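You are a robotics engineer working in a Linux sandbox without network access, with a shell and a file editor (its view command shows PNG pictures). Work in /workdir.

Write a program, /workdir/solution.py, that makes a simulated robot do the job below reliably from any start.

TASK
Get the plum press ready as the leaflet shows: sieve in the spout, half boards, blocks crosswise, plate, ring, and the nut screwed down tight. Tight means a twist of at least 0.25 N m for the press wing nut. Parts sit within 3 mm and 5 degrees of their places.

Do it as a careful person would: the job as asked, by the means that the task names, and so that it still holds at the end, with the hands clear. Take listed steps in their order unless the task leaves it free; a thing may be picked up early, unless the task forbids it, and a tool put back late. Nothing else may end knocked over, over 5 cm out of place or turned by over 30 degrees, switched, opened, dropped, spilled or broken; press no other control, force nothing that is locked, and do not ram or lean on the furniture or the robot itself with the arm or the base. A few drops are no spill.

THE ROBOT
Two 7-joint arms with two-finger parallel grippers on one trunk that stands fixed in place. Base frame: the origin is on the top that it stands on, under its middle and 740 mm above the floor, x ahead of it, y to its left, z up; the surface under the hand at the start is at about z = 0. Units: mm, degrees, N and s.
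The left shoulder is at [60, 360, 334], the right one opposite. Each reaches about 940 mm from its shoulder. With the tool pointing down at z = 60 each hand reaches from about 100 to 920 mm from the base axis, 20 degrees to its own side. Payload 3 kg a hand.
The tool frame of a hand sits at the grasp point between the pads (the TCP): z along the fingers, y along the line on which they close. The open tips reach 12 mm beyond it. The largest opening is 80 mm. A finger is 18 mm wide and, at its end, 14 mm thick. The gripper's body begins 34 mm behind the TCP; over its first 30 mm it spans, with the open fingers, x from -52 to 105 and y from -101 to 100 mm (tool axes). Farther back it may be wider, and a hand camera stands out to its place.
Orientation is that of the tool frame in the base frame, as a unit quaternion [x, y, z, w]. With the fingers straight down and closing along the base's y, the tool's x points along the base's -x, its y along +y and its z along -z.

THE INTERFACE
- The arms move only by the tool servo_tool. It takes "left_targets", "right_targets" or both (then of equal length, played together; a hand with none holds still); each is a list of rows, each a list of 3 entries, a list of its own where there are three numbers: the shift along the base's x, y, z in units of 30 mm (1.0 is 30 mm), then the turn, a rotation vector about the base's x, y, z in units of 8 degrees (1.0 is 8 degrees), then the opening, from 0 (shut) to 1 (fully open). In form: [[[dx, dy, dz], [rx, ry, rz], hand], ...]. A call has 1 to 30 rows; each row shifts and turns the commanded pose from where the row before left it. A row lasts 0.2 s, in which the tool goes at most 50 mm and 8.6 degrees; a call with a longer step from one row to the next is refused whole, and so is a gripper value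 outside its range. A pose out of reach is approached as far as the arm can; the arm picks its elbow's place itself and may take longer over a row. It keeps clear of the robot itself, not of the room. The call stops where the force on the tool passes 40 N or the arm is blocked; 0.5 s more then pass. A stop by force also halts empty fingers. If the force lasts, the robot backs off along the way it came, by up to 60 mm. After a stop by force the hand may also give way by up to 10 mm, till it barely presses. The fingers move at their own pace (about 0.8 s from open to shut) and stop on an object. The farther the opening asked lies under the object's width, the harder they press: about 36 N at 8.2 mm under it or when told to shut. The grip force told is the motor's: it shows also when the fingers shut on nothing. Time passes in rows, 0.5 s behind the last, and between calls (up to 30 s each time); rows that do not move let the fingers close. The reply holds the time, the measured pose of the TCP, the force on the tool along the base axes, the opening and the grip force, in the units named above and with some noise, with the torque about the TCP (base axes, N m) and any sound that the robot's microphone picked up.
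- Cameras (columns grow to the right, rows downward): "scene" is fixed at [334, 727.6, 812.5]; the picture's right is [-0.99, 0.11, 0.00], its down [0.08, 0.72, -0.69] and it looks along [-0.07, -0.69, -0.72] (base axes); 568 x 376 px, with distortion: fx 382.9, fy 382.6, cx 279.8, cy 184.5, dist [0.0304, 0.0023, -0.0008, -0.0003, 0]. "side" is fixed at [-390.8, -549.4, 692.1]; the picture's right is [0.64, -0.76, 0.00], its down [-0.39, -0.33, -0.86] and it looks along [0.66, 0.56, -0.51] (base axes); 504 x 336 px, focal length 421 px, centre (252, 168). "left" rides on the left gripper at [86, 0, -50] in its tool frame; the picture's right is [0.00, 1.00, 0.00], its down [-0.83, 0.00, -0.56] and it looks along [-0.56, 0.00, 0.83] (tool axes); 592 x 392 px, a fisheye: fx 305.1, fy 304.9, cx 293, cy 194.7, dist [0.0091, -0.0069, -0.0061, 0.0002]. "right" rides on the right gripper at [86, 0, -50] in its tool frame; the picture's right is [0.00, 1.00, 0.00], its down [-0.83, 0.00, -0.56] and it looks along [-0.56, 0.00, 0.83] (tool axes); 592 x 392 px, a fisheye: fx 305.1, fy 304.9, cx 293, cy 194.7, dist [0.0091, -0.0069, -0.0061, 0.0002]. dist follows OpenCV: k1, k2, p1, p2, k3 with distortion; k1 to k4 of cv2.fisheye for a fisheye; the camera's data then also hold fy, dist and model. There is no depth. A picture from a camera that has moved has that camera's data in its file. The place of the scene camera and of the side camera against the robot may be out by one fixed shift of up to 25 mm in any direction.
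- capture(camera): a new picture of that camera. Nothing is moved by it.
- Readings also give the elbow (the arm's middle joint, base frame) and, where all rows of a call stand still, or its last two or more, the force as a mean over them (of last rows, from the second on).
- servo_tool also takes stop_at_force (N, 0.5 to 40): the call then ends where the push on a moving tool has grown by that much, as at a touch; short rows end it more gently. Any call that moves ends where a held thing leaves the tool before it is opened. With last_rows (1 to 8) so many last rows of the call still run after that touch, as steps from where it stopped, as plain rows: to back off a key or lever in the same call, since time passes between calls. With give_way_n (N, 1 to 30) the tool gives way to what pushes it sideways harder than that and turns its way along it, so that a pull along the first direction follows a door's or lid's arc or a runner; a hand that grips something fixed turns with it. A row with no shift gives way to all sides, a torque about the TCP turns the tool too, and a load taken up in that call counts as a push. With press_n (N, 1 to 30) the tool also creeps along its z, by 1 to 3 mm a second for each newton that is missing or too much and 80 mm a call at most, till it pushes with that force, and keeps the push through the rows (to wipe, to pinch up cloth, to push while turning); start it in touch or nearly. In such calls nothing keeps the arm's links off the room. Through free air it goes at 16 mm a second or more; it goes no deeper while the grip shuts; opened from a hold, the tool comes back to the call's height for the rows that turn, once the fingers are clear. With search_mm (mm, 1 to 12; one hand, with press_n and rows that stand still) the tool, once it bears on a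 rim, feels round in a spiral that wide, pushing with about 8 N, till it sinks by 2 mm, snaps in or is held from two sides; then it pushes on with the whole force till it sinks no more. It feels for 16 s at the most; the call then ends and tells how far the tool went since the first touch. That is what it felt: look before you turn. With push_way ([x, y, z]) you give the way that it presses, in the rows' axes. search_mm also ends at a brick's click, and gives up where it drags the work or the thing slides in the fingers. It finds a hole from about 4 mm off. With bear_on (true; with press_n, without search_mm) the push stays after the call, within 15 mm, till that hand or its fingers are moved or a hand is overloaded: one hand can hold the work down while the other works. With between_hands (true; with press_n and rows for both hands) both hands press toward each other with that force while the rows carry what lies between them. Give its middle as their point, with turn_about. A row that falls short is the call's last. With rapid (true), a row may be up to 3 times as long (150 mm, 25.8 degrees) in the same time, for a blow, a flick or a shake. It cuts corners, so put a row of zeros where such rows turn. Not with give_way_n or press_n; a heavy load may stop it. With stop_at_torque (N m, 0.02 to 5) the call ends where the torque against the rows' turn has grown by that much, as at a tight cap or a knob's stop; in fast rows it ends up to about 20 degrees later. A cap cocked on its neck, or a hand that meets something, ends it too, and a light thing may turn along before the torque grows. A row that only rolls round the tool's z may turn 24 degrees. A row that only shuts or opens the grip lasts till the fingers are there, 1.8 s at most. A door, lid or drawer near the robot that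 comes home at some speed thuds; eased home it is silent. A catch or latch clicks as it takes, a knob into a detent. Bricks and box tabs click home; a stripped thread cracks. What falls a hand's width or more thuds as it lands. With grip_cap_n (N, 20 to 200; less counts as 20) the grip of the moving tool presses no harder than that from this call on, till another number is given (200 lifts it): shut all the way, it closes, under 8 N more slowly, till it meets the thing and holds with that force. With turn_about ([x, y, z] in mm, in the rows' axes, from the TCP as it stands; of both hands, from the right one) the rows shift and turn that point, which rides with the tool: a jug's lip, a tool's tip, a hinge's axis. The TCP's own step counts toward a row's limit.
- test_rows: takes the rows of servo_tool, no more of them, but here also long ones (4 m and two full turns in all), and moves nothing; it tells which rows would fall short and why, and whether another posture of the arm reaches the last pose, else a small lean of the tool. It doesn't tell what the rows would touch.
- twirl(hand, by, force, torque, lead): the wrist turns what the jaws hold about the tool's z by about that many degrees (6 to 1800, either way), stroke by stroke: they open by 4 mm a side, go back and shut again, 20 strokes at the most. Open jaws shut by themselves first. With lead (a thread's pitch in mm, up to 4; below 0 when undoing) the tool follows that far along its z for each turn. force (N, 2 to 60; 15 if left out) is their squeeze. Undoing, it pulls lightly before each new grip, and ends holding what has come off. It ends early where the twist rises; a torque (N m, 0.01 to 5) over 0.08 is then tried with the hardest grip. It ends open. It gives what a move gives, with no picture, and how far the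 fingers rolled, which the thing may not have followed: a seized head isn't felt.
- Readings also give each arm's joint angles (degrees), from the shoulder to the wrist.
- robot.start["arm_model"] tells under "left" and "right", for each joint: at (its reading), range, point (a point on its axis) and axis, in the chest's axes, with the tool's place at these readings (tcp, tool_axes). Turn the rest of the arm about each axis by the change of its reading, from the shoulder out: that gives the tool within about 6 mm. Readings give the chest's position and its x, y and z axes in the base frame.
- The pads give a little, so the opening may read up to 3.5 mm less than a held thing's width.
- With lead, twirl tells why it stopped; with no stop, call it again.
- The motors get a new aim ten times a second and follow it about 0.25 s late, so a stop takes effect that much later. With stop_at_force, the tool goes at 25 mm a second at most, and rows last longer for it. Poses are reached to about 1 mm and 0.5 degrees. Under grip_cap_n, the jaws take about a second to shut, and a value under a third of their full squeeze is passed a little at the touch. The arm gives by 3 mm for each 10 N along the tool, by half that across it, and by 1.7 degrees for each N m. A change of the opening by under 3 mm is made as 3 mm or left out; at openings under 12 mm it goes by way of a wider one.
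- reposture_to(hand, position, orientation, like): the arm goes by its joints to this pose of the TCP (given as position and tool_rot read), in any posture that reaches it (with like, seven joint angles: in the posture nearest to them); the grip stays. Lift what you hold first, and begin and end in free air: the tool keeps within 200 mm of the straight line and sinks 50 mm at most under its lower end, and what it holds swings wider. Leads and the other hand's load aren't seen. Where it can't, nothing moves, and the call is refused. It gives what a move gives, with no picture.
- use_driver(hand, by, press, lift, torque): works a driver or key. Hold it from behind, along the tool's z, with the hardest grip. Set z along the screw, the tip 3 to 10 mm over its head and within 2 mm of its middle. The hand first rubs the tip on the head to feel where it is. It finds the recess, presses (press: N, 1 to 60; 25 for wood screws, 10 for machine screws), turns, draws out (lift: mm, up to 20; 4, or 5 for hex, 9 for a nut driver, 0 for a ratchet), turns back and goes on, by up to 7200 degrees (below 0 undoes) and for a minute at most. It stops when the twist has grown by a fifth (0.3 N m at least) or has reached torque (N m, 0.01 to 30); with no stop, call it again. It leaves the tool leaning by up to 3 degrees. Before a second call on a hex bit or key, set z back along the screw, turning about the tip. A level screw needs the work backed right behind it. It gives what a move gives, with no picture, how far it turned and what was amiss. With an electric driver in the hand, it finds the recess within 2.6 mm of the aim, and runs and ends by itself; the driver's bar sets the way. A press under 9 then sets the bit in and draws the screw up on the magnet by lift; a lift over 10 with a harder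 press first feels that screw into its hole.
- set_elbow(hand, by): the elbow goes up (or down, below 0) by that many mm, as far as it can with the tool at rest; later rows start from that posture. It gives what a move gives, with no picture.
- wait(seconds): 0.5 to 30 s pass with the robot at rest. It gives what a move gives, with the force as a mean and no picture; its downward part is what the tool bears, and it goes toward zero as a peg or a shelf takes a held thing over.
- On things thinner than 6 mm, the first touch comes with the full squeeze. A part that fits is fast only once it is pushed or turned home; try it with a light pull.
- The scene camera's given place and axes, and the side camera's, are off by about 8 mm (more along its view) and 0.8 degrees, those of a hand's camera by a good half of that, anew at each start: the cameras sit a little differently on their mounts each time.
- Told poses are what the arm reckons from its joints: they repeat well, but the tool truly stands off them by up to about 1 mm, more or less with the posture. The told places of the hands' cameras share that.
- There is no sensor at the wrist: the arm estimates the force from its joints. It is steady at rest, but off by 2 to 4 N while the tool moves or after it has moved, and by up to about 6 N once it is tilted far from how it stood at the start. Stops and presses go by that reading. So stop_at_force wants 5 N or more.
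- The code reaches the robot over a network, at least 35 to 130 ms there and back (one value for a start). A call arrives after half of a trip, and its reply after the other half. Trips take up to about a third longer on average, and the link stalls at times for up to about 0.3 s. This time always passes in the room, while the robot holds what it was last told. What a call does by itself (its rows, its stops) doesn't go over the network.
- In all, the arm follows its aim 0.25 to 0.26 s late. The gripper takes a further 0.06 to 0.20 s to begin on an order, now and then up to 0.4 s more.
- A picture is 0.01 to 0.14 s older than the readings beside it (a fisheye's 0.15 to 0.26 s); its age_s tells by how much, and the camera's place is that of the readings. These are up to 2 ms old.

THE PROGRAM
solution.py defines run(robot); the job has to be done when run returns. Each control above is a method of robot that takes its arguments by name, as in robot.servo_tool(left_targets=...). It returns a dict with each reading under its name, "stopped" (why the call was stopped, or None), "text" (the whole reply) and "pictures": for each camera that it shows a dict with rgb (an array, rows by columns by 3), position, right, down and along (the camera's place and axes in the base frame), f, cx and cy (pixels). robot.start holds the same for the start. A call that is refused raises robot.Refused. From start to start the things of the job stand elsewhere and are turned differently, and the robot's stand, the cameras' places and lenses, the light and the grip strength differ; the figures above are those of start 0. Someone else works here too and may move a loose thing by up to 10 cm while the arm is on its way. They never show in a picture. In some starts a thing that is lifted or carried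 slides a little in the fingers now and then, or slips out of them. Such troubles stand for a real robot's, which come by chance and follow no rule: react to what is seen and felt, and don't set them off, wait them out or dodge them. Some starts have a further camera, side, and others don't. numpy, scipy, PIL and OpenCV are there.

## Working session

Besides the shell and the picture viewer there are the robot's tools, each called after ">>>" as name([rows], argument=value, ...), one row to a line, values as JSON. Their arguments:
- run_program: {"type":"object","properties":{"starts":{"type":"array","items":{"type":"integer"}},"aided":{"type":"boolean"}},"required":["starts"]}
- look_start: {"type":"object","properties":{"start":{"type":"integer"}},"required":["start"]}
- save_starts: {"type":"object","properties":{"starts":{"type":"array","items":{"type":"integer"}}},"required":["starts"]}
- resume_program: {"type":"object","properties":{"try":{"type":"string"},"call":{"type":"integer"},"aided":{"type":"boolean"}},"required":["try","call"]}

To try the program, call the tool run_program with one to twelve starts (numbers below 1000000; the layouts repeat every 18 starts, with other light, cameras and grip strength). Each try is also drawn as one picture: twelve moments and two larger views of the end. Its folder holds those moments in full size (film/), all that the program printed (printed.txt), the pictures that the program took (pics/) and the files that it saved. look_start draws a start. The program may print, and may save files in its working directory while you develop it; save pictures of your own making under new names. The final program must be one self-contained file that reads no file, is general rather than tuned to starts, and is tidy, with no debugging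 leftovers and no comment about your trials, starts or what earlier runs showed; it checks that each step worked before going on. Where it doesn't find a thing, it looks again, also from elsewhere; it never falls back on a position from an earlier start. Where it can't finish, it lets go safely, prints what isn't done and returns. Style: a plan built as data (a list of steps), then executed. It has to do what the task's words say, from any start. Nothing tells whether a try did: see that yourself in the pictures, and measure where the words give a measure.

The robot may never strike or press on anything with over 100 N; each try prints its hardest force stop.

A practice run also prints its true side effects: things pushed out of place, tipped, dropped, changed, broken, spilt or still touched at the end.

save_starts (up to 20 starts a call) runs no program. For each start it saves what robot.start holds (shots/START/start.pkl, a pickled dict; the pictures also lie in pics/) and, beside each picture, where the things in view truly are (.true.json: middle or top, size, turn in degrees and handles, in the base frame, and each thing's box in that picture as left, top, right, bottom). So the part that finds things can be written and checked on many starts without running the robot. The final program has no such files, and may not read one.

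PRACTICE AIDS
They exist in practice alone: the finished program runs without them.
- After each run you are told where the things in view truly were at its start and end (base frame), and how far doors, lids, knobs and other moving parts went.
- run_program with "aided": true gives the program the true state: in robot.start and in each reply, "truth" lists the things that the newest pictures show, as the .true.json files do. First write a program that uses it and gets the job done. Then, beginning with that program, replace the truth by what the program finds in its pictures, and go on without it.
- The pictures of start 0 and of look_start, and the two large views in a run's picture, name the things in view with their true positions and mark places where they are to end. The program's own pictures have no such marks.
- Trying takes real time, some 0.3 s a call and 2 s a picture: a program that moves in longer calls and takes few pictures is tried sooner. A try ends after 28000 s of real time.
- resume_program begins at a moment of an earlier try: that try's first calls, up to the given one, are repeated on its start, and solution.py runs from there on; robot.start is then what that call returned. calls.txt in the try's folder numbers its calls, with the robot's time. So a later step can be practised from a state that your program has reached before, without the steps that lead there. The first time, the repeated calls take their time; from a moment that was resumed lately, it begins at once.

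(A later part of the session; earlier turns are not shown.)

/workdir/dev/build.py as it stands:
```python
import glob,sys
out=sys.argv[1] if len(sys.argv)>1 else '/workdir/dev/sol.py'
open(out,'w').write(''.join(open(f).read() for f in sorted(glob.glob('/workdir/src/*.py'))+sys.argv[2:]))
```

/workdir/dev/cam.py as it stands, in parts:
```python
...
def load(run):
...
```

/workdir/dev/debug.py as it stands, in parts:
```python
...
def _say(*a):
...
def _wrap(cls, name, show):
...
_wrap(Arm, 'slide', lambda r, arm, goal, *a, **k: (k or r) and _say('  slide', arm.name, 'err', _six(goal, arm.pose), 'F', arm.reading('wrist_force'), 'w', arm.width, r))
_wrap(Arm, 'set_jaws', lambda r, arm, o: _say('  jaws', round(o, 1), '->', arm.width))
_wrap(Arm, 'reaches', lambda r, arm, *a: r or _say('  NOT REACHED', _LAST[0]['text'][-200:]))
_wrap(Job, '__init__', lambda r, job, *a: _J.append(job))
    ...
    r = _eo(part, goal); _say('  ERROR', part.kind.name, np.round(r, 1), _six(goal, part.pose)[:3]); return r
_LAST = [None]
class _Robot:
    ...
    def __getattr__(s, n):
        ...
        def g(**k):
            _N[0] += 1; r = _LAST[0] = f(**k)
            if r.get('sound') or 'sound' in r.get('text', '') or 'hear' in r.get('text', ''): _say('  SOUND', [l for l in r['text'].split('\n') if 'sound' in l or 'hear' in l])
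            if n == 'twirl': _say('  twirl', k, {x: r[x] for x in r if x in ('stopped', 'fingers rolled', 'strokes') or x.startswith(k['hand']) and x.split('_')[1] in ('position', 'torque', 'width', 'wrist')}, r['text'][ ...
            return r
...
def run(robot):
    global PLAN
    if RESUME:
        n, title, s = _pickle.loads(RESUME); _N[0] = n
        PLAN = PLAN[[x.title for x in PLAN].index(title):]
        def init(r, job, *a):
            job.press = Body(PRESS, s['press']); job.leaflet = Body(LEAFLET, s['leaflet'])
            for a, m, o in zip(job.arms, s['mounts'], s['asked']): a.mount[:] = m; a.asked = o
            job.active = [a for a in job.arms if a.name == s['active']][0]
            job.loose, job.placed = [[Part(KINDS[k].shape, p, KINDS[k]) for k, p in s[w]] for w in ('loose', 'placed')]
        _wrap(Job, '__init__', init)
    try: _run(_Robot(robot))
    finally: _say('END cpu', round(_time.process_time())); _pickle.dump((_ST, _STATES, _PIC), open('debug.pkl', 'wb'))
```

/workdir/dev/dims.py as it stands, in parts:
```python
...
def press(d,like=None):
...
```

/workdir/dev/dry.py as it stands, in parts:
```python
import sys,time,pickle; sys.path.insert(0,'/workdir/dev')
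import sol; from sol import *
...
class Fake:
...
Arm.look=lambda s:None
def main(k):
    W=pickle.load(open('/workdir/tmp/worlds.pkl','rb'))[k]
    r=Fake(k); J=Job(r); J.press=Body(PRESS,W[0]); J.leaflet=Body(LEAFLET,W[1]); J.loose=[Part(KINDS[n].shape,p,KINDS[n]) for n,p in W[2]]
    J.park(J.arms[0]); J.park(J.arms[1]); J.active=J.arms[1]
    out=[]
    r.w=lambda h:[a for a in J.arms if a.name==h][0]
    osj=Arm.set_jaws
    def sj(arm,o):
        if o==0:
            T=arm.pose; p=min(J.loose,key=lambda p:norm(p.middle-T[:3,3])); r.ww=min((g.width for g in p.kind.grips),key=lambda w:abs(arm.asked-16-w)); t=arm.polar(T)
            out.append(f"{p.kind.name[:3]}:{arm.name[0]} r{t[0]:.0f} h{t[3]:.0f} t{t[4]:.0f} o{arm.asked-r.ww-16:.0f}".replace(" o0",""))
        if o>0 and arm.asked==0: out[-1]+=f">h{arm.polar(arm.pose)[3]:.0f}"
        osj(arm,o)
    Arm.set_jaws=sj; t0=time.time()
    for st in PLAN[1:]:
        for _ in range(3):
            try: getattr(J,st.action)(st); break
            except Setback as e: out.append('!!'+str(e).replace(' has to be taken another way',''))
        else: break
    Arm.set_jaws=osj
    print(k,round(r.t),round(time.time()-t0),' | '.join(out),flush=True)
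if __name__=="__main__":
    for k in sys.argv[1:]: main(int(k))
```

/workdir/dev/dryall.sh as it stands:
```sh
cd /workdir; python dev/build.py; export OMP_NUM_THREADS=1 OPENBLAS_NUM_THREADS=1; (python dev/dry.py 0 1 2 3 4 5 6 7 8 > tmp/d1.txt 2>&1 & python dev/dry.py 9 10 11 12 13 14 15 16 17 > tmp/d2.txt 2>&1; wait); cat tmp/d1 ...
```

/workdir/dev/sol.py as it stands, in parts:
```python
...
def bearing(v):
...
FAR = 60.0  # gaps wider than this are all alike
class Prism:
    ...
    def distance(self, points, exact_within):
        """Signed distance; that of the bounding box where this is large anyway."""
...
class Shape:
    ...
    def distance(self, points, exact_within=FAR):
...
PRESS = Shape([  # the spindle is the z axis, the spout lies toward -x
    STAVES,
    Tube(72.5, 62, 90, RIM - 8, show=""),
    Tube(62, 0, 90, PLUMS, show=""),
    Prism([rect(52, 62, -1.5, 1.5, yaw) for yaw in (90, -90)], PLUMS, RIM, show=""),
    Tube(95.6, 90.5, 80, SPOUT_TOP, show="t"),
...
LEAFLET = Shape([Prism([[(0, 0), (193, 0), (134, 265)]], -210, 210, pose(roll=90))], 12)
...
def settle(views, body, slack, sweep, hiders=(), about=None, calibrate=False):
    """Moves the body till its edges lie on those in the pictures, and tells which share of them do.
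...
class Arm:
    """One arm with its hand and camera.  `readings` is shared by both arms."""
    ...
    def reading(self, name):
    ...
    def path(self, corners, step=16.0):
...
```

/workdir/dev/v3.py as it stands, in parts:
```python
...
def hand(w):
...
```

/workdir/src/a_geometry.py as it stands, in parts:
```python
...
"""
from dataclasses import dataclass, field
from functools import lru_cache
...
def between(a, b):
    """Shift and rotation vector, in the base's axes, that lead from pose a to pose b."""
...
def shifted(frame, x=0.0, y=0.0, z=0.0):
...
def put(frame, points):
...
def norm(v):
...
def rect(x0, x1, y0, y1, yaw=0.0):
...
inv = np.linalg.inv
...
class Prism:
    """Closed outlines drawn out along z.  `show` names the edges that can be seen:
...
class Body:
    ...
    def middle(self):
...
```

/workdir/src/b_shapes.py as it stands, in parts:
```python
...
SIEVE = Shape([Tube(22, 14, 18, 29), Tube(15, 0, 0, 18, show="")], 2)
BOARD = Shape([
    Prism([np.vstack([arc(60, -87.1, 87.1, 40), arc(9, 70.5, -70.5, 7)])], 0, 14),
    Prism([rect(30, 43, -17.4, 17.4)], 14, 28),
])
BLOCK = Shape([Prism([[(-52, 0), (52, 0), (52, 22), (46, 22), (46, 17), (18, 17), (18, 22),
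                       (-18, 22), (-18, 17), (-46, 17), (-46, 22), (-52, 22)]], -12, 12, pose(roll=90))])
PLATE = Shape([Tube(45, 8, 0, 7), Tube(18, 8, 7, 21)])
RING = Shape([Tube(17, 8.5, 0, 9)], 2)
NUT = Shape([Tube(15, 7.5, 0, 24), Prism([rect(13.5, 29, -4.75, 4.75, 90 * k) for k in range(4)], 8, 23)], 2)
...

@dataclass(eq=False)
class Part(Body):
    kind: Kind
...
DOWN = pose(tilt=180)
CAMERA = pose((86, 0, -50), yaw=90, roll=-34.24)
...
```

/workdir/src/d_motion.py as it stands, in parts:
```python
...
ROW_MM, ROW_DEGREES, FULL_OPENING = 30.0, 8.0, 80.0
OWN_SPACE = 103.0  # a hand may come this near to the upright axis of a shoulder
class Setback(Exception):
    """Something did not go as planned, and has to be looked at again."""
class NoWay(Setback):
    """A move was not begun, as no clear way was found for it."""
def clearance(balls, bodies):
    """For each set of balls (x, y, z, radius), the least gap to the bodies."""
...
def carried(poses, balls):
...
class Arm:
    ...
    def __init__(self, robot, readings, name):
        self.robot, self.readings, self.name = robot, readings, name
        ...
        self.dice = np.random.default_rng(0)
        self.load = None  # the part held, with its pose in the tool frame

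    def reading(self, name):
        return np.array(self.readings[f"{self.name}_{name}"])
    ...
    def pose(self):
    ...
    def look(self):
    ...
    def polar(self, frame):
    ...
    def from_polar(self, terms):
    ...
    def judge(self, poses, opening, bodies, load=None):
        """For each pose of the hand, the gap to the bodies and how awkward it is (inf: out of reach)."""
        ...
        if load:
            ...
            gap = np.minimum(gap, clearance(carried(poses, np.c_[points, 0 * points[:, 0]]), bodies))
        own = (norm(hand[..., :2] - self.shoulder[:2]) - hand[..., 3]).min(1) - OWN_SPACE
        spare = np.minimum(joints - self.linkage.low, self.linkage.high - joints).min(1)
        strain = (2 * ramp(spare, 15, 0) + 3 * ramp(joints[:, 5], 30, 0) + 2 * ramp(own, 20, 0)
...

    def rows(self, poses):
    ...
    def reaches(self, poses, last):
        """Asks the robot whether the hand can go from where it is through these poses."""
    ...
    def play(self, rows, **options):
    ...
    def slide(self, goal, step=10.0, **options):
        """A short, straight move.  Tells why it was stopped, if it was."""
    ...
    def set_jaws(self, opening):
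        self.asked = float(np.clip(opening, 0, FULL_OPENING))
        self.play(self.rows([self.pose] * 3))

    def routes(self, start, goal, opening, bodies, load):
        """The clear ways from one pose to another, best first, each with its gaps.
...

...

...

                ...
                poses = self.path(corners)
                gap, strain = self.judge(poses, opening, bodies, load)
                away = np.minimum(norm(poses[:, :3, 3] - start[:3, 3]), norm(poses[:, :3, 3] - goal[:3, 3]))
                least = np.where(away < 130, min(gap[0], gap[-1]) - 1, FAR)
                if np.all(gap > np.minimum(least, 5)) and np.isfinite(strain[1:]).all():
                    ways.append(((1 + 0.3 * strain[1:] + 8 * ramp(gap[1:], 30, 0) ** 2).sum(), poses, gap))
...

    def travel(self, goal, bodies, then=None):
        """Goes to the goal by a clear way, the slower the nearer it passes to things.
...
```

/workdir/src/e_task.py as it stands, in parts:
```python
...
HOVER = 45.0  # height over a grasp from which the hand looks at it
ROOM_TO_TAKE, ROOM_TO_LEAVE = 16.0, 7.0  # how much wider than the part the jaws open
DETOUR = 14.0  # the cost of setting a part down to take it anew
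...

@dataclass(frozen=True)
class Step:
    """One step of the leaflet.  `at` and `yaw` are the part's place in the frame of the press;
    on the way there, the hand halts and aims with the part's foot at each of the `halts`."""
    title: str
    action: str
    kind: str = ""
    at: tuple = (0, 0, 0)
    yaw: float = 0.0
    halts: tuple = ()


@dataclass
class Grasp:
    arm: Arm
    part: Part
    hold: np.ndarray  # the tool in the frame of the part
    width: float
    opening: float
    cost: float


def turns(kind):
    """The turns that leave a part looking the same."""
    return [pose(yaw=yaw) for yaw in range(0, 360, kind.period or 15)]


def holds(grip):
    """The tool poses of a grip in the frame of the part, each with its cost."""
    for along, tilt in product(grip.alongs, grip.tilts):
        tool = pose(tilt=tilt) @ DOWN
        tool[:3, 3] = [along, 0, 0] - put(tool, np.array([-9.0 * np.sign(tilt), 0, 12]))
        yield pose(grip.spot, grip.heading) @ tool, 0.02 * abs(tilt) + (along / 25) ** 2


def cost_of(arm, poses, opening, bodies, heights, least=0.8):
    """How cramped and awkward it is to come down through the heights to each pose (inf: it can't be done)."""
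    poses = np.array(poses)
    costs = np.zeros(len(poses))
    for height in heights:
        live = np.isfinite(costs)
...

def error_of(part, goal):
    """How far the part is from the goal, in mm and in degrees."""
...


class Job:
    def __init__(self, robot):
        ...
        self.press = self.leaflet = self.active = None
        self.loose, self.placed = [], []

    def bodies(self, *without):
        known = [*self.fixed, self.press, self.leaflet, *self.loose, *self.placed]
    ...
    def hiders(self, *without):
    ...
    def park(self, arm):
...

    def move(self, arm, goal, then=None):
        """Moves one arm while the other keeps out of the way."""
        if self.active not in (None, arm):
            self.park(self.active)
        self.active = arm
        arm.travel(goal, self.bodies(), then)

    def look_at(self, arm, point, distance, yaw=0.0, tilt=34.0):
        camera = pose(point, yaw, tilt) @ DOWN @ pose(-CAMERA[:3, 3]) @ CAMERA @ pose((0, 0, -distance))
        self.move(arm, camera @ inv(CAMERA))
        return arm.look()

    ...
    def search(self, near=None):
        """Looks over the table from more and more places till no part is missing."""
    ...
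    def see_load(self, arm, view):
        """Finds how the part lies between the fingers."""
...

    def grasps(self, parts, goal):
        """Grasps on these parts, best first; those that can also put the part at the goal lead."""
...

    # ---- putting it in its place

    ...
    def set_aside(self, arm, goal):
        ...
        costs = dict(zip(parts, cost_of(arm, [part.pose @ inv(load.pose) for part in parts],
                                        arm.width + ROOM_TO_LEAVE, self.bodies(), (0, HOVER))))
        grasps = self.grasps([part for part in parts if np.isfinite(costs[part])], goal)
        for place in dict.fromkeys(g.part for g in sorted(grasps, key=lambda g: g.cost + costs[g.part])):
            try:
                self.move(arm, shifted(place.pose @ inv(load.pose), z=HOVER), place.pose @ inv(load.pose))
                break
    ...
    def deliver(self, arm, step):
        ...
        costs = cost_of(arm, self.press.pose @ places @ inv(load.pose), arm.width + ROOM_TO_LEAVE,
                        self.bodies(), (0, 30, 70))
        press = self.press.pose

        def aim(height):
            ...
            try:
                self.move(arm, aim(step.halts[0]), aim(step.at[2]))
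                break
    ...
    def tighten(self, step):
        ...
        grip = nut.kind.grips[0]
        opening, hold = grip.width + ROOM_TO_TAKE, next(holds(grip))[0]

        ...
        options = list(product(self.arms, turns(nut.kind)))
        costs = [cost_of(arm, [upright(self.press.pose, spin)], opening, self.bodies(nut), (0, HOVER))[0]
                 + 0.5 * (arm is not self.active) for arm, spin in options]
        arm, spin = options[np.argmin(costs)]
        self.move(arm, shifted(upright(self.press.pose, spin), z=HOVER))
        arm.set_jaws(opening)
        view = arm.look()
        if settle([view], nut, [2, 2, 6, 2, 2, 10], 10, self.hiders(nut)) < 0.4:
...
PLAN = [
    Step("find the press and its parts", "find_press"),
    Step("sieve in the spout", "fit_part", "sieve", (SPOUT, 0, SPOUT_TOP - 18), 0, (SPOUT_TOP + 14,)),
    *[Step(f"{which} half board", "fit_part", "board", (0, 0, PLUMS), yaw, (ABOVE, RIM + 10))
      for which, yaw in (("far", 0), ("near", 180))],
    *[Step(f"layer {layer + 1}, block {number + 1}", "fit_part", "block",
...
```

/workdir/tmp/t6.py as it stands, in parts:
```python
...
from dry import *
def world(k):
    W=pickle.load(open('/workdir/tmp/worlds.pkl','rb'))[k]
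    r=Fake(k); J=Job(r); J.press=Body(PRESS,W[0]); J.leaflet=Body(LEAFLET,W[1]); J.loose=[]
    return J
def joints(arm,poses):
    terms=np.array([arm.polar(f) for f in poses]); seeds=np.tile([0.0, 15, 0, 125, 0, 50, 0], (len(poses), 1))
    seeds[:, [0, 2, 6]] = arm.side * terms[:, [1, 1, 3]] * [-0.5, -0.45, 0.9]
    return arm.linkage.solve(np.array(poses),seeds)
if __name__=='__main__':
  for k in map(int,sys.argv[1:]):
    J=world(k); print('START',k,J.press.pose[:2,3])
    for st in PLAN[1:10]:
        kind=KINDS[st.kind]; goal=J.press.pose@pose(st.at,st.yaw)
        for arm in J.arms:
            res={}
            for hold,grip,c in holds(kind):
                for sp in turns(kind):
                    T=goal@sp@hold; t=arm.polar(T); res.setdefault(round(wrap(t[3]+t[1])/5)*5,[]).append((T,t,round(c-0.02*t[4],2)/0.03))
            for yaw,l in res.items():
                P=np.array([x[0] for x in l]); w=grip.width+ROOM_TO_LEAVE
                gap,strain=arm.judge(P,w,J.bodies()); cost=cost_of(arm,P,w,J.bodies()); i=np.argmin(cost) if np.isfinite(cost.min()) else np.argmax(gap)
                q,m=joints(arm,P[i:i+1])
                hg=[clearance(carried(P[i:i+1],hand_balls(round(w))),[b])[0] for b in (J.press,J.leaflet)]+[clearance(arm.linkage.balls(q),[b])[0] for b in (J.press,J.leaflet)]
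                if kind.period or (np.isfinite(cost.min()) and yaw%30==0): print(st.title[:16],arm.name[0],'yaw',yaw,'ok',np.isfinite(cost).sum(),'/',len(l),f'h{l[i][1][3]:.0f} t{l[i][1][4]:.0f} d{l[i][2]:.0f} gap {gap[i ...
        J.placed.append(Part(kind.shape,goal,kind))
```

View /workdir/shots/7/pics/000_scene.png

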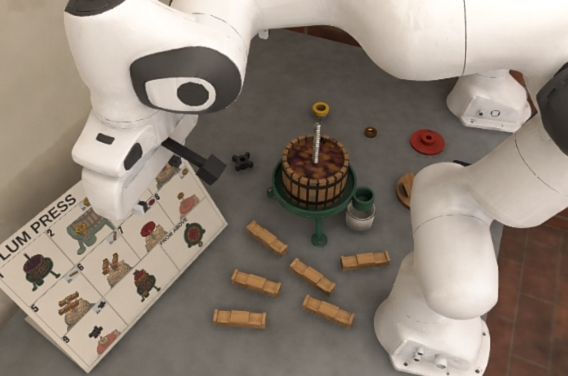

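```bash
cd /workdir && python - <<'EOF'
s=open('src/b_shapes.py').read()
s=s.replace("Prism([rect(30, 43, -17.4, 17.4)], 14, 28)","Prism([rect(30, 43, -18, 18)], 14, 28)")
a=s.index('@dataclass(frozen=True)\nclass Grip'); b=s.index('@dataclass(eq=False)\nclass Part')
s=s[:a]+'''@dataclass(frozen=True)
class Grip:
    """A way to take a part, in its frame: the jaws close across one of the `headings` at `spot`,
    where the lowest corner of the fingers comes to lie, or `along` further toward the heading."""
    spot: tuple
    width: float
    headings: tuple = (0,)
    alongs: tuple = (0,)
    tilts: tuple = (0, 10, 20, 30, 38, 45, 52, -15, -30)
    skews: tuple = (0,)  # how far the jaws may stand askew, turning the part as they shut
    risk: float = 0.0


@dataclass(frozen=True)
class Kind:
    name: str
    shape: Shape
    colour: str
    count: int
    period: int  # the turn about its own z after which it looks the same; 0 if it is round
    grips: tuple


SKEWS = (0, 12, -12, 24, -24, 36, -36)
KINDS = {kind.name: kind for kind in (
    Kind("sieve", SIEVE, "warm", 1, 0, (Grip((0, 0, 19.5), 44),)),
    Kind("board", BOARD, "warm", 2, 360, (
        Grip((36.5, 0, 16), 14, (90, -90), (0, 4, 8, 13), skews=SKEWS),
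        Grip((36.5, 0, 16), 38, (0, 180), skews=SKEWS[:5]))),
    Kind("block", BLOCK, "warm", 6, 180, (
        Grip((0, 0, 8), 24, (0,), (0, 14, 22.5, 27, 35, 42, 47), skews=SKEWS),
        *[Grip((x, 0, 18), width, (90, -90), (0,), (0, 12, 25, -12, -25), SKEWS[:3], risk)
          for x, width, risk in ((0, 36, 2), (49, 6, 4))])),
    Kind("plate", PLATE, "red", 1, 0, (Grip((0, 0, 8.5), 36),)),
    Kind("ring", RING, "warm", 1, 0, (Grip((0, 0, 1.5), 34, tilts=(0, 10, 20, 30, 40, -15)),)),
    Kind("nut", NUT, "dark", 1, 90, (Grip((0, 0, 5), 58),)),
)}


'''+s[b:]
open('src/b_shapes.py','w').write(s)

s=open('src/d_motion.py').read()
s=s.replace('''        own = (norm(hand[..., :2] - self.shoulder[:2]) - hand[..., 3]).min(1) - OWN_SPACE
''','''        own = np.min([norm(hand[..., :2] - self.shoulder[:2] * [1, side]) - hand[..., 3] for side in (1, -1)],
                     (0, 2)) - OWN_SPACE
''')
s=s.replace('''        self.load = None  # the part held, with its pose in the tool frame
''','''        self.load = None  # the part held, with its pose in the tool frame
        self.load_width = 0.0
''')
open('src/d_motion.py','w').write(s)

s=open('src/e_task.py').read()
s=s.replace("ROOM_TO_TAKE, ROOM_TO_LEAVE = 16.0, 7.0","ROOM_TO_TAKE, ROOM_TO_LEAVE = 13.0, 7.0")
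a=s.index('@dataclass\nclass Grasp'); b=s.index('def error_of')
s=s[:a]+'''@dataclass
class Grasp:
    arm: Arm
    part: Part
    grip: Grip
    hold: np.ndarray  # the tool in the frame of the part, once the jaws are shut
    skew: float
    slant: int  # 0: the hand comes straight down; 1: it comes along its fingers
    cost: float

    def tool(self, back=0.0):
        return backed(swivelled(self.part.pose @ self.hold, self.skew), back, self.slant)


def swivelled(tools, angle):
    turned = pose(yaw=angle) @ tools
    turned[..., :3, 3] = tools[..., :3, 3]
    return turned


def backed(tools, distance, slant=0):
    return tools @ pose((0, 0, -distance)) if slant else shifted(tools, z=distance)


def opening_for(grip, skew=0.0):
    skew = np.radians(abs(skew))
    return min(grip.width / np.cos(skew) + 18 * np.tan(skew) + ROOM_TO_TAKE, FULL_OPENING)


def turns(kind):
    """The turns that leave a part looking the same."""
    return [pose(yaw=yaw) for yaw in range(0, 360, kind.period or 15)]


def holds(grip):
    """The tool poses of a grip in the frame of the part, each with its cost."""
    for heading, along, tilt in product(grip.headings, grip.alongs, grip.tilts):
        tool = pose(tilt=tilt) @ DOWN
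        tool[:3, 3] = [along, 0, 0] - put(tool, np.array([-9.0 * np.sign(tilt), 0, 12]))
        yield pose(grip.spot, heading) @ tool, grip.risk + 0.02 * abs(tilt) + (along / 25) ** 2


def cost_of(arm, tools, opening, bodies, backs, least, slant=0):
    """How cramped and awkward it is to come to each pose from so far back (inf: it can't be done)."""
    tools = np.array(tools)
    costs = np.zeros(len(tools))
    for back in backs:
        live = np.isfinite(costs)
        if live.any():
            gap, strain = arm.judge(backed(tools[live], back, slant), opening, bodies)
            cramp = np.where(gap > least, 8 * (least + 0.3) / (np.maximum(gap, least) + 0.3), np.inf)
            costs[live] += (strain + cramp) / (1 + 2 * (back > 0))
    return costs


def pick_costs(arm, part, grip, holds, skew, slant, bodies):
    """The cost of taking the part with each hold, given that it can turn in the jaws and come away."""
    tools = swivelled(part.pose @ holds, skew)
    costs = cost_of(arm, tools, opening_for(grip, skew), bodies, (0, HOVER / 2, HOVER), 3.5, slant)
    outline = np.c_[part.shape.points[::2], 0 * part.shape.points[::2, 0]]
    for back in (0, 15, 30, HOVER):
        live = np.flatnonzero(np.isfinite(costs))
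        if len(live):
            gap = clearance(carried(backed(tools[live], back, slant) @ inv(holds[live]), outline), bodies)
            costs[live[gap < (3 if skew or slant else -2)]] = np.inf
    return costs + abs(skew) / 6 + slant / 2


'''+s[b:]
a=s.index('    def grasps(self'); b=s.index('    # ---- putting it in its place')
s=s[:a]+'''    def grasps(self, parts, goal, plain):
        """Grasps on these parts, best first; those that can also put the part at the goal lead.
        `plain` keeps to those, without skew or slant."""
        kind, grasps = parts[0].kind, []
        spins = turns(kind)
        for arm, grip in product(self.arms, kind.grips):
            tools, costs = map(np.array, zip(*[(spin @ hold, cost) for hold, cost in holds(grip) for spin in spins]))
            placing = cost_of(arm, goal @ tools, grip.width + ROOM_TO_LEAVE, self.bodies(*parts), (0, 30, 70), 0.8)
            placing = placing.reshape(-1, len(spins)).min(1).repeat(len(spins))
            costs += np.minimum(placing, DETOUR) + 0.5 * (arm is not self.active) + 2 * self.mishaps[grip]
            if plain:
                tools, costs = tools[placing < DETOUR], costs[placing < DETOUR]
            for part, (skew, slant) in product(parts, [(0, 0)] if plain else product(grip.skews, (0, 1))):
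                total = costs + pick_costs(arm, part, grip, tools, skew, slant, self.bodies(part))
                total += 2 * (arm.side * (part.middle[1] - goal[1, 3]) < 0)
                grasps += [Grasp(arm, part, grip, tools[i], skew, slant, total[i])
                           for i in np.argsort(total)[:3] if np.isfinite(total[i])]
        return sorted(grasps, key=lambda grasp: grasp.cost)

    def approach(self, kind, goal):
        """Brings an open hand over a part of this kind, and gives the grasp."""
        parts = [part for part in self.loose if part.kind is kind]
        for plain in (True, False) if parts else ():
            for grasp in self.grasps(parts, goal, plain)[:30]:
                if plain and grasp.cost > DETOUR:
                    break
                try:
                    self.move(grasp.arm, grasp.tool(HOVER), opening_for(grasp.grip, grasp.skew), grasp.tool())
                    return grasp
                except NoWay:
                    continue
        raise Setback(f"no {kind.name} is within reach")

    def take(self, kind, goal):
        if not any(part.kind is kind for part in self.loose):
            self.search()
        grasp = self.approach(kind, goal)
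        arm, part, opening = grasp.arm, grasp.part, grasp.arm.asked
        expected = Body(part.shape, part.pose)
        seen = settle([arm.look()], part, [6, 6, 1, 0, 0, 6 * (kind.period > 0)], 15, self.hiders(part))
        if seen < 0.55:
            self.loose.remove(part)
            self.search(part.middle)
            raise Setback(f"the {kind.name} is not where it was")
        if norm(part.middle - expected.middle) > 3:
            raise Setback(f"the {kind.name} has shifted")

        arm.slide(grasp.tool(30))
        arm.slide(grasp.tool(), 5, stop_at_force=8)
        arrived = norm(between(arm.pose, grasp.tool())[0]) < 3
        if arrived:
            arm.set_jaws(0)
        self.loose.remove(part)
        if not arrived or not -4.5 < arm.width - grasp.grip.width < 1.5:
            self.mishaps[grasp.grip] += 1
            arm.set_jaws(opening)
            arm.slide(grasp.tool(HOVER))
            self.search(part.middle)
            raise Setback(f"the {kind.name} was not caught")
        arm.load, arm.load_width = Part(kind.shape, inv(grasp.hold), kind), arm.width
        arm.slide(grasp.tool(HOVER))
        self.check_hold(arm)
        self.see_load(arm, arm.look())
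        return arm

    def check_hold(self, arm):
        if arm.width < max(arm.load_width - 5, arm.load_width / 2):
            name, arm.load = arm.load.kind.name, None
            self.search(arm.pose[:3, 3])
            raise Setback(f"the {name} slipped out of the hand")

'''+s[b:]
s=s.replace('''    def move(self, arm, goal, then=None):
        """Moves one arm while the other keeps out of the way."""
        if self.active not in (None, arm):
            self.park(self.active)
        self.active = arm
        arm.travel(goal, self.bodies(), then)
''','''    def move(self, arm, goal, opening=None, then=None):
        """Moves one arm while the other keeps out of the way."""
        if self.active not in (None, arm):
            self.park(self.active)
        self.active = arm
        arm.travel(goal, self.bodies(), opening, then)
''')
s=s.replace("self.move(arm, camera @ inv(CAMERA))","self.move(arm, camera @ inv(CAMERA), None if arm.load else FULL_OPENING)")
s=s.replace("        self.loose, self.placed = [], []\n","        self.loose, self.placed = [], []\n        self.mishaps = Counter()  # how often each grip has failed\n")
s=s.replace("arm.width + ROOM_TO_LEAVE, self.bodies(), (0, HOVER))))","arm.width + ROOM_TO_LEAVE, self.bodies(), (0, HOVER), 5)))")
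s=s.replace("if np.isfinite(costs[part])], goal)","if np.isfinite(costs[part])], goal, True)")
s=s.replace("z=HOVER), place.pose @ inv(load.pose))","z=HOVER), then=place.pose @ inv(load.pose))")
s=s.replace("self.bodies(), (0, 30, 70))\n        press","self.bodies(), (0, 30, 70), 0)\n        press")
s=s.replace("self.move(arm, aim(step.halts[0]), aim(step.at[2]))","self.move(arm, aim(step.halts[0]), then=aim(step.at[2]))")
s=s.replace("opening, hold = grip.width + ROOM_TO_TAKE, next","opening, hold = opening_for(grip), next")
s=s.replace("self.bodies(nut), (0, HOVER))[0]","self.bodies(nut), (0, HOVER), 2)[0]")
s=s.replace('''z=HOVER))
        arm.set_jaws(opening)
        view = arm.look()''','''z=HOVER), opening)
        view = arm.look()''')
open('src/e_task.py','w').write(s)

s=open('src/a_geometry.py').read()
s=s.replace("from dataclasses import dataclass, field","from collections import Counter\nfrom dataclasses import dataclass")
open('src/a_geometry.py','w').write(s)

s=open('src/d_motion.py').read()
a=s.index('    def travel(')
s=s[:a]+'''    def travel(self, goal, bodies, opening=None, then=None):
        """Goes to the goal by a clear way, the slower the nearer it passes to things, and has the
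        jaws at `opening` there.  The pose `then` has to be in reach from the goal."""
        widths = self.width, self.width if opening is None else opening
        for poses, gap in self.routes(self.pose, goal, widths, bodies)[:4]:
            if self.reaches(poses, goal if then is None else then):
                break
        else:
            raise NoWay(f"the {self.name} arm has no clear way")
        moves = [between(a, b) for a, b in zip(poses, poses[1:])]
        paces = np.clip(0.7 * np.minimum(gap[:-1], gap[1:]), 7, 40)
        times = np.cumsum([0] + [max(norm(shift) / pace, norm(turn) / min(8, pace / 3), 1e-6)
                                 for (shift, turn), pace in zip(moves, paces)])
        terms = np.array([self.polar(frame) for frame in poses])
        ticks = np.linspace(0, times[-1], int(times[-1]) + 2)
        timed = np.transpose([np.interp(ticks, times, column) for column in terms.T])
        stopped = self.play(self.rows([self.from_polar(t) for t in timed]))
        shift, turn = between(self.pose, goal)
        if stopped or norm(shift) > 8 or norm(turn) > 4:
            raise Setback(f"the {self.name} arm was held up: {stopped}")
'''
open('src/d_motion.py','w').write(s)
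EOF
```

```text
(no output)
```

```bash
cd /workdir && python - <<'EOF'
s=open('src/d_motion.py').read()
s=s.replace('''        widths = self.width, self.width if opening is None else opening
        for poses, gap in self.routes(self.pose, goal, widths, bodies)[:4]:
''','''        opening = self.asked if opening is None else opening
        narrow = min(self.asked, opening)
        for poses, gap in self.routes(self.pose, goal, self.width if self.load else narrow, bodies)[:4]:
''')
s=s.replace('''        stopped = self.play(self.rows([self.from_polar(t) for t in timed]))
''','''        self.set_jaws(narrow)
        stopped = self.play(self.rows([self.from_polar(t) for t in timed]))
''')
s=s.replace('''            raise Setback(f"the {self.name} arm was held up: {stopped}")
''','''            raise Setback(f"the {self.name} arm was held up: {stopped}")
        self.set_jaws(opening)
''')
s=s.replace('''        self.asked = float(np.clip(opening, 0, FULL_OPENING))
        self.play(self.rows([self.pose] * 3))
''','''        if opening != self.asked:
            self.asked = min(float(opening), FULL_OPENING)
            self.play(self.rows([self.pose] * 3))
''')
s=s.replace("def routes(self, start, goal, opening, bodies, load):","def routes(self, start, goal, opening, bodies):")
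s=s.replace("self.judge(poses, opening, bodies, load)","self.judge(poses, opening, bodies, self.load)")
s=s.replace('''                away = np.minimum(norm(poses[:, :3, 3] - start[:3, 3]), norm(poses[:, :3, 3] - goal[:3, 3]))
                least = np.where(away < 130, min(gap[0], gap[-1]) - 1, FAR)
''','''                least = np.min([np.where(norm((poses - poses[end])[:, :3, 3]) < 130, bound, FAR)
                                for end, bound in ((0, gap[0] - 1), (-1, max(gap[-1] - 1, 0)))], 0)
''')
open('src/d_motion.py','w').write(s)
s=open('src/e_task.py').read()
s=s.replace("self.move(arm, camera @ inv(CAMERA), None if arm.load else FULL_OPENING)","self.move(arm, camera @ inv(CAMERA))")
open('src/e_task.py','w').write(s)

s=open('dev/dry.py').read()
a=s.index('def main'); b=s.index('if __name__')
s=s[:a]+'''def world(k):
    W=pickle.load(open('/workdir/tmp/worlds.pkl','rb'))[k]
    r=Fake(k); J=Job(r); J.press=Body(PRESS,W[0]); J.leaflet=Body(LEAFLET,W[1]); J.loose=[Part(KINDS[n].shape,p,KINDS[n]) for n,p in W[2]]
    J.park(J.arms[0]); J.park(J.arms[1]); J.active=J.arms[1]
    return r,J
def play(r,J,steps):
    out=[]; oa=Job.approach; ol=Job.let_go
    def ap(job,kind,goal):
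        g=oa(job,kind,goal); r.ww=g.grip.width; t=g.arm.polar(g.tool()); gap=g.arm.judge([g.tool()],g.arm.asked,job.bodies(g.part))[0][0]
        out.append(f"{kind.name[:3]}{g.grip.width if kind.count>1 else ''}:{g.arm.name[0]} r{t[0]:.0f} h{t[3]:.0f} t{t[4]:.0f} s{g.skew} a{g.slant} g{gap:.0f}".replace(" s0","").replace(" a0","")); return g
    def lg(job,arm): out[-1]+=f">h{arm.polar(arm.pose)[3]:.0f}"; return ol(job,arm)
    Job.approach=ap; Job.let_go=lg; ok=True
    for st in steps:
        if st.action=='tighten': continue
        for _ in range(4):
            try: getattr(J,st.action)(st); break
            except Setback as e: out.append('!!'+str(e).replace(' has to be taken another way',''))
        else: ok=False; break
    Job.approach=oa; Job.let_go=ol
    return ok,out
def main(k):
    r,J=world(k); t0=time.time(); ok,out=play(r,J,PLAN[1:])
    print(k,'OK' if ok else 'FAIL',round(r.t),round(time.time()-t0),' | '.join(out),flush=True)
'''+s[b:]
open('dev/dry.py','w').write(s)
EOF
time bash dev/dryall.sh
```

```text
0 OK 328 34 sie:r r280 h-64 t38 g29>h79 | boa14:l r593 h-18 t38 g20>h-36 | boa14:r r212 h-91 t52 s36 a1 g19>h28 | blo36:l r314 h-67 t25 g27>h-32 | blo24:l r316 h13 t38 g27>h51 | blo24:l r202 h24 t52 g21>h-35 | blo24:l r235 h31 t45 g10>h-28 | blo36:l r238 h13 t25 g19>h-32 | blo36:l r297 h-65 t-25 g34>h-36 | pla:r r177 h-21 t52 g49>h4 | rin:r r205 h-7 t40 g57>h4 | nut:r r503 h-18 t10 g36>h34
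1 OK 339 35 sie:r r626 h-33 t30 g48>h79 | boa38:r r442 h-52 t45 g20>h-57 | boa38:r r388 h107 t-30 s-12 g10>h-63 | blo6:l r297 h67 t25 g47>h-55 | blo24:l r176 h-33 t45 g33>h30 | blo36:l r354 h57 t25 g15>h34 | blo24:l r368 h2 t20 g24>h-48 | blo24:l r246 h37 t52 g30>h37 | blo6:r r590 h19 t-25 g12>h212 | pla:r r196 h7 t52 g60>h15 | rin:r r399 h7 t20 g60>h-0 | nut:l r512 h-56 t52 g30>h36
2 OK 343 72 sie:r r468 h-14 t30 g53>h80 | boa38:r r202 h-26 t45 g26>h-52 | boa38:r r365 h-48 t52 g19>h119 | blo6:l r321 h-74 t25 g29>h-26 | blo24:l r327 h13 t38 g19>h52 | blo24:l r173 h52 t52 g44>h-33 | blo24:l r203 h57 t38 g13>h-28 | blo36:l r253 h13 t25 s12 g9>h-31 | blo24:l r409 h54 t45 s12 g16>h73 | !!the block | blo24:l r342 h75 t38 g60>h51 | pla:r r187 h-24 t52 g28>h4 | rin:r r285 h2 t30 g60>h4 | nut:r r482 h-49 t20 g9>h34
3 OK 321 36 sie:r r420 h-11 t30 g29>h90 | boa38:r r192 h-0 t45 g15>h-43 | boa14:r r341 h-117 t52 s24 g36>h38 | blo6:l r362 h-45 t25 g30>h-37 | blo24:l r322 h35 t38 g31>h51 | blo36:l r437 h-62 t12 g30>h53 | blo24:l r249 h34 t38 g16>h-30 | blo24:l r185 h28 t52 g51>h55 | blo24:r r503 h83 t38 g44>h-47 | pla:r r235 h22 t38 g56>h14 | rin:r r321 h1 t30 g60>h-1 | nut:r r481 h-33 t52 g51>h43
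4 OK 327 55 sie:r r466 h13 t20 g42>h83 | boa38:r r421 h-43 t45 g19>h-51 | boa14:r r309 h-3 t20 g18>h6 | !!the board | boa38:r r462 h96 t-30 g60>h-58 | blo6:l r322 h-65 t25 g30>h-35 | blo24:l r246 h-37 t38 g16>h42 | blo24:l r228 h11 t38 g16>h-44 | blo6:l r343 h-73 t-25 g26>h54 | blo24:l r284 h50 t52 g21>h45 | blo24:l r523 h56 t10 s12 g5>h41 | pla:r r182 h2 t52 g60>h5 | rin:r r373 h7 t20 g60>h5 | nut:r r528 h7 t10 g30>h36
5 OK 332 42 sie:r r370 h-41 t30 g28>h86 | boa14:l r604 h-22 t38 g46>h-41 | boa14:r r250 h-112 t52 s36 a1 g17>h34 | blo36:l r310 h-65 t25 g42>h-36 | blo24:l r351 h21 t38 g16>h47 | blo24:l r208 h11 t45 g15>h-39 | blo24:l r441 h46 t30 g11>h-33 | blo36:l r239 h-56 t25 g10>h-36 | blo6:r r471 h6 t25 g17>h32 | pla:r r168 h4 t52 g48>h9 | rin:r r312 h5 t30 g60>h-6 | nut:r r475 h-28 t30 g30>h39
6 OK 319 36 sie:r r332 h-6 t30 g36>h79 | boa14:l r399 h-33 t38 g33>h-56 | boa14:r r434 h-112 t52 g13>h26 | blo6:l r283 h34 t25 g15>h-45 | blo24:l r361 h-12 t38 g11>h30 | blo36:l r352 h73 t25 g22>h33 | blo24:l r208 h-10 t45 g16>h-47 | blo24:l r390 h-11 t20 g17>h38 | blo24:l r194 h61 t52 s36 a1 g18>h29 | pla:r r216 h-40 t45 g45>h-0 | rin:r r268 h2 t30 g60>h-0 | nut:r r496 h-26 t20 g29>h30
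7 OK 330 61 sie:r r430 h17 t20 g54>h79 | boa38:r r540 h-52 t45 g30>h-57 | boa14:r r391 h-133 t52 g23>h26 | blo6:l r394 h89 t25 g40>h-45 | blo24:l r350 h-3 t38 g27>h30 | blo24:l r217 h-11 t52 g10>h-51 | blo6:l r309 h-96 t-25 g14>h45 | blo6:l r270 h83 t25 g18>h-45 | blo6:r r599 h27 t-25 s-12 g8>h212 | pla:r r217 h-22 t45 g49>h-0 | rin:r r319 h1 t30 g57>h-0 | nut:r r680 h-47 t38 g55>h30
8 OK 324 34 sie:r r492 h-48 t38 g47>h89 | boa38:r r281 h-53 t52 g14>h-43 | boa38:r r197 h-62 t52 s-12 g10>h129 | blo6:l r352 h-47 t25 g44>h-38 | blo24:l r458 h61 t38 g23>h50 | blo36:l r372 h-73 t25 g25>h52 | blo24:l r253 h2 t38 g50>h-31 | blo24:l r229 h41 t38 g16>h54 | blo24:r r451 h81 t20 g25>h-47 | pla:r r176 h7 t52 g60>h13 | rin:r r368 h-33 t20 g16>h-2 | nut:r r445 h-16 t20 g46>h43
9 OK 316 29 sie:r r322 h-88 t38 g30>h89 | boa14:r r174 h-2 t38 g29>h46 | boa14:r r261 h-114 t52 s12 a1 g10>h38 | blo6:l r307 h-71 t25 g33>h-29 | blo24:l r366 h-10 t38 g28>h50 | blo24:l r237 h42 t52 g34>h-36 | blo24:l r227 h46 t45 g14>h-30 | blo6:l r270 h-36 t25 g24>h-29 | blo24:l r406 h50 t52 g28>h50 | pla:r r228 h5 t38 g60>h13 | rin:r r401 h-28 t20 g31>h-2 | nut:r r531 h-17 t30 g52>h43
10 OK 326 31 sie:r r410 h-52 t38 g47>h86 | boa14:l r575 h-7 t30 g30>h-41 | boa38:r r246 h124 t-30 g10>h-55 | blo6:l r314 h-67 t25 g28>h-32 | blo24:l r245 h18 t38 g21>h46 | blo36:l r363 h-69 t25 g22>h48 | blo24:l r431 h34 t10 g13>h-34 | blo36:l r235 h-60 t25 g29>h-37 | blo36:r r530 h13 t25 g21>h37 | pla:r r165 h5 t52 g60>h9 | rin:r r335 h-1 t30 g60>h-6 | nut:r r579 h-29 t30 g55>h39
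11 FAIL 55 18 sie:r r315 h-39 t52 g14>h69 | boa38:r r403 h-12 t45 g30>h-32 | !!no board is within reach | !!no board is within reach | !!no board is within reach | !!no board is within reach
12 OK 311 25 sie:r r422 h57 t38 g29>h89 | boa38:r r260 h-51 t45 g32>h-43 | boa38:r r163 h-34 t52 g24>h129 | blo6:l r358 h-30 t25 g43>h-29 | blo24:l r208 h14 t45 g21>h50 | blo36:l r240 h-18 t25 g30>h52 | blo24:l r495 h18 t30 g30>h-31 | blo6:l r299 h-36 t25 g9>h-29 | blo36:l r389 h-77 t-25 g14>h-37 | pla:r r239 h5 t38 g60>h13 | rin:r r417 h-25 t20 g60>h-2 | nut:r r408 h-88 t45 g59>h43
13 OK 323 32 sie:r r459 h-33 t38 g46>h90 | boa14:r r210 h50 t30 g8>h46 | boa14:r r338 h-89 t38 g23>h39 | blo6:l r334 h-53 t25 g28>h-29 | blo24:l r287 h-2 t45 g38>h51 | blo36:l r283 h-32 t25 g30>h52 | blo24:l r196 h25 t52 g36>h-30 | blo36:l r421 h-58 t12 g9>h-33 | blo6:r r416 h62 t25 g5>h36 | pla:r r226 h11 t38 g40>h14 | rin:r r342 h6 t20 g52>h-1 | nut:r r442 h6 t30 g30>h44
14 FAIL 224 53 sie:r r521 h51 t20 g30>h80 | boa38:r r426 h-41 t52 g22>h-57 | boa38:r r383 h-91 t52 g13>h116 | blo36:l r326 h55 t25 g60>h-50 | blo24:l r191 h-18 t45 g11>h30 | blo36:l r405 h83 t25 g23>h34 | blo24:l r457 h45 t30 g10>h-47 | blo6:l r264 h76 t25 g21>h-45 | !!no block is within reach | !!no block is within reach | !!no block is within reach | !!no block is within reach
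15 OK 335 41 sie:r r424 h-58 t30 g48>h79 | boa38:r r306 h-25 t38 g12>h-52 | boa14:r r254 h-116 t52 s12 a1 g22>h29 | blo6:l r354 h-70 t25 g17>h-36 | blo24:l r289 h6 t38 g20>h52 | blo24:l r245 h6 t45 g38>h-35 | blo24:l r356 h58 t52 g30>h-28 | blo24:r r518 h85 t20 g26>h-51 | blo36:r r587 h32 t-0 g31>h32 | pla:r r153 h1 t52 g38>h4 | rin:r r293 h27 t30 g60>h4 | nut:r r407 h-10 t38 g31>h34
16 OK 340 38 sie:r r359 h-36 t30 g48>h79 | boa14:l r587 h-5 t38 g31>h-37 | boa38:r r213 h-92 t52 s24 g20>h119 | blo6:l r287 h-60 t25 g30>h-26 | blo24:l r267 h-14 t38 g38>h52 | blo36:l r384 h-59 t25 g16>h53 | blo24:l r181 h57 t52 g22>h-28 | blo36:l r230 h-10 t25 g16>h-31 | blo6:r r444 h7 t25 g18>h26 | pla:r r152 h-27 t52 g48>h4 | rin:r r234 h-46 t40 g52>h4 | nut:r r417 h-18 t38 g48>h34
17 OK 312 32 sie:r r518 h-26 t38 g59>h89 | boa38:r r198 h-15 t45 g11>h-44 | boa14:r r320 h-129 t38 g32>h38 | blo6:l r397 h-37 t25 g36>h-38 | blo24:l r284 h13 t38 g60>h50 | blo24:l r459 h49 t38 g30>h-37 | blo24:l r248 h31 t38 g15>h-31 | blo24:l r165 h45 t52 g41>h54 | blo6:l r318 h-9 t12 g30>h-33 | pla:r r217 h18 t45 g48>h13 | rin:r r307 h11 t30 g42>h-2 | nut:r r426 h-78 t45 g55>h43
real	6m44.942s
user	11m29.997s
sys	0m6.163s
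```

```bash
cd /workdir && sed -i 's/Grip((36.5, 0, 16), 38, (0, 180), skews=SKEWS\[:5\])/Grip((36.5, 0, 16), 38, (0, 180), skews=SKEWS[:3])/' src/b_shapes.py && cat > dev/shove.py <<'EOF'
import sys; sys.path.insert(0,'/workdir/dev')
from dry import *
seed,n=int(sys.argv[1]),int(sys.argv[2])
for c in range(seed,seed+n):
    rng=np.random.default_rng(c); k=rng.integers(18); r,J=world(k)
    part=J.loose[rng.integers(12)]; steps=[s for s in PLAN if s.kind]
    i=max(j for j,s in enumerate(steps) if s.kind==part.kind.name); p0=part.pose
    while True:
        a=rng.uniform(0,360); part.pose=pose(p0[:3,3]+put(pose(yaw=a),np.array([rng.uniform(40,100),0,0])),bearing(p0[:,0])+rng.uniform(-30,30))
        if all(b.distance(put(part.pose,part.shape.points)).min()>2 for b in J.bodies(part)): break
    for s in steps[:i]:
        q=[p for p in J.loose if p.kind.name==s.kind and p is not part][0]; J.loose.remove(q); q.pose=J.press.pose@pose(s.at,s.yaw); J.placed.append(q)
    m=part.middle[:2]; t0=time.time(); ok,out=play(r,J,steps[i:i+1])
    print(c,k,'OK' if ok else 'FAIL',part.kind.name,m.round(),round(time.time()-t0),' | '.join(out),flush=True)
EOF
python - <<'EOF'
s=open('/workdir/dev/debug.py').read()
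s=s.replace("            if r.get('sound')","            if n == 'capture' and r.get('truth'): _TR.append((_N[0], r['truth']))\n            if r.get('sound')")
s=s.replace("_LAST = [None]","_LAST = [None]; _TR = []\n_wrap(Job, 'approach', lambda g, job, *a: _say('  GRASP', g.part.kind.name, g.grip.width, g.arm.name, g.arm.polar(g.tool()).round(), 'skew', g.skew, 'slant', g.slant, 'cost', round(g.cost, 1), 'hold', g.hold[:3, 3]))")
s=s.replace("(_ST, _STATES, _PIC)","(_ST, _STATES, _PIC, _TR)")
s=s.replace("_wrap(Arm, 'set_jaws', lambda r, arm, o: _say('  jaws', round(o, 1), '->', arm.width))","_sj = Arm.set_jaws\ndef _sj2(arm, o):\n    c = o != arm.asked; _sj(arm, o)\n    if c: _say('  jaws', round(o, 1), '->', arm.width, 'F', arm.reading('wrist_force'))\nArm.set_jaws = _sj2")
s=s.replace("_LAST[0]['text'][-200:]","_LAST[0]['text'].split('(')[-1][:80]")
s=s.replace("            return r\n        return g","            if r.get('stopped'): _say('  STOPPED', n, r['stopped'])\n            return r\n        return g")
open('/workdir/dev/debug.py','w').write(s)
EOF
python dev/build.py; python dev/build.py solution.py dev/debug.py; cp dev/sol.py tmp/sol_a.py
export OMP_NUM_THREADS=1 OPENBLAS_NUM_THREADS=1; nohup python dev/shove.py 0 120 > tmp/s1.txt 2>&1 &
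sleep 20; cat tmp/s1.txt
```

```text
0 15 OK block [360. 200.] 2 blo24:l r357 h47 t30 g38>h51
1 8 OK nut [ 541. -262.] 1 nut:r r484 h14 t10 g49>h44
2 15 OK ring [ 287. -394.] 2 rin:r r230 h5 t40 g60>h4
3 14 OK board [363.  27.] 8 boa14:r r490 h-121 t52 s12 a1 g17>h26
```

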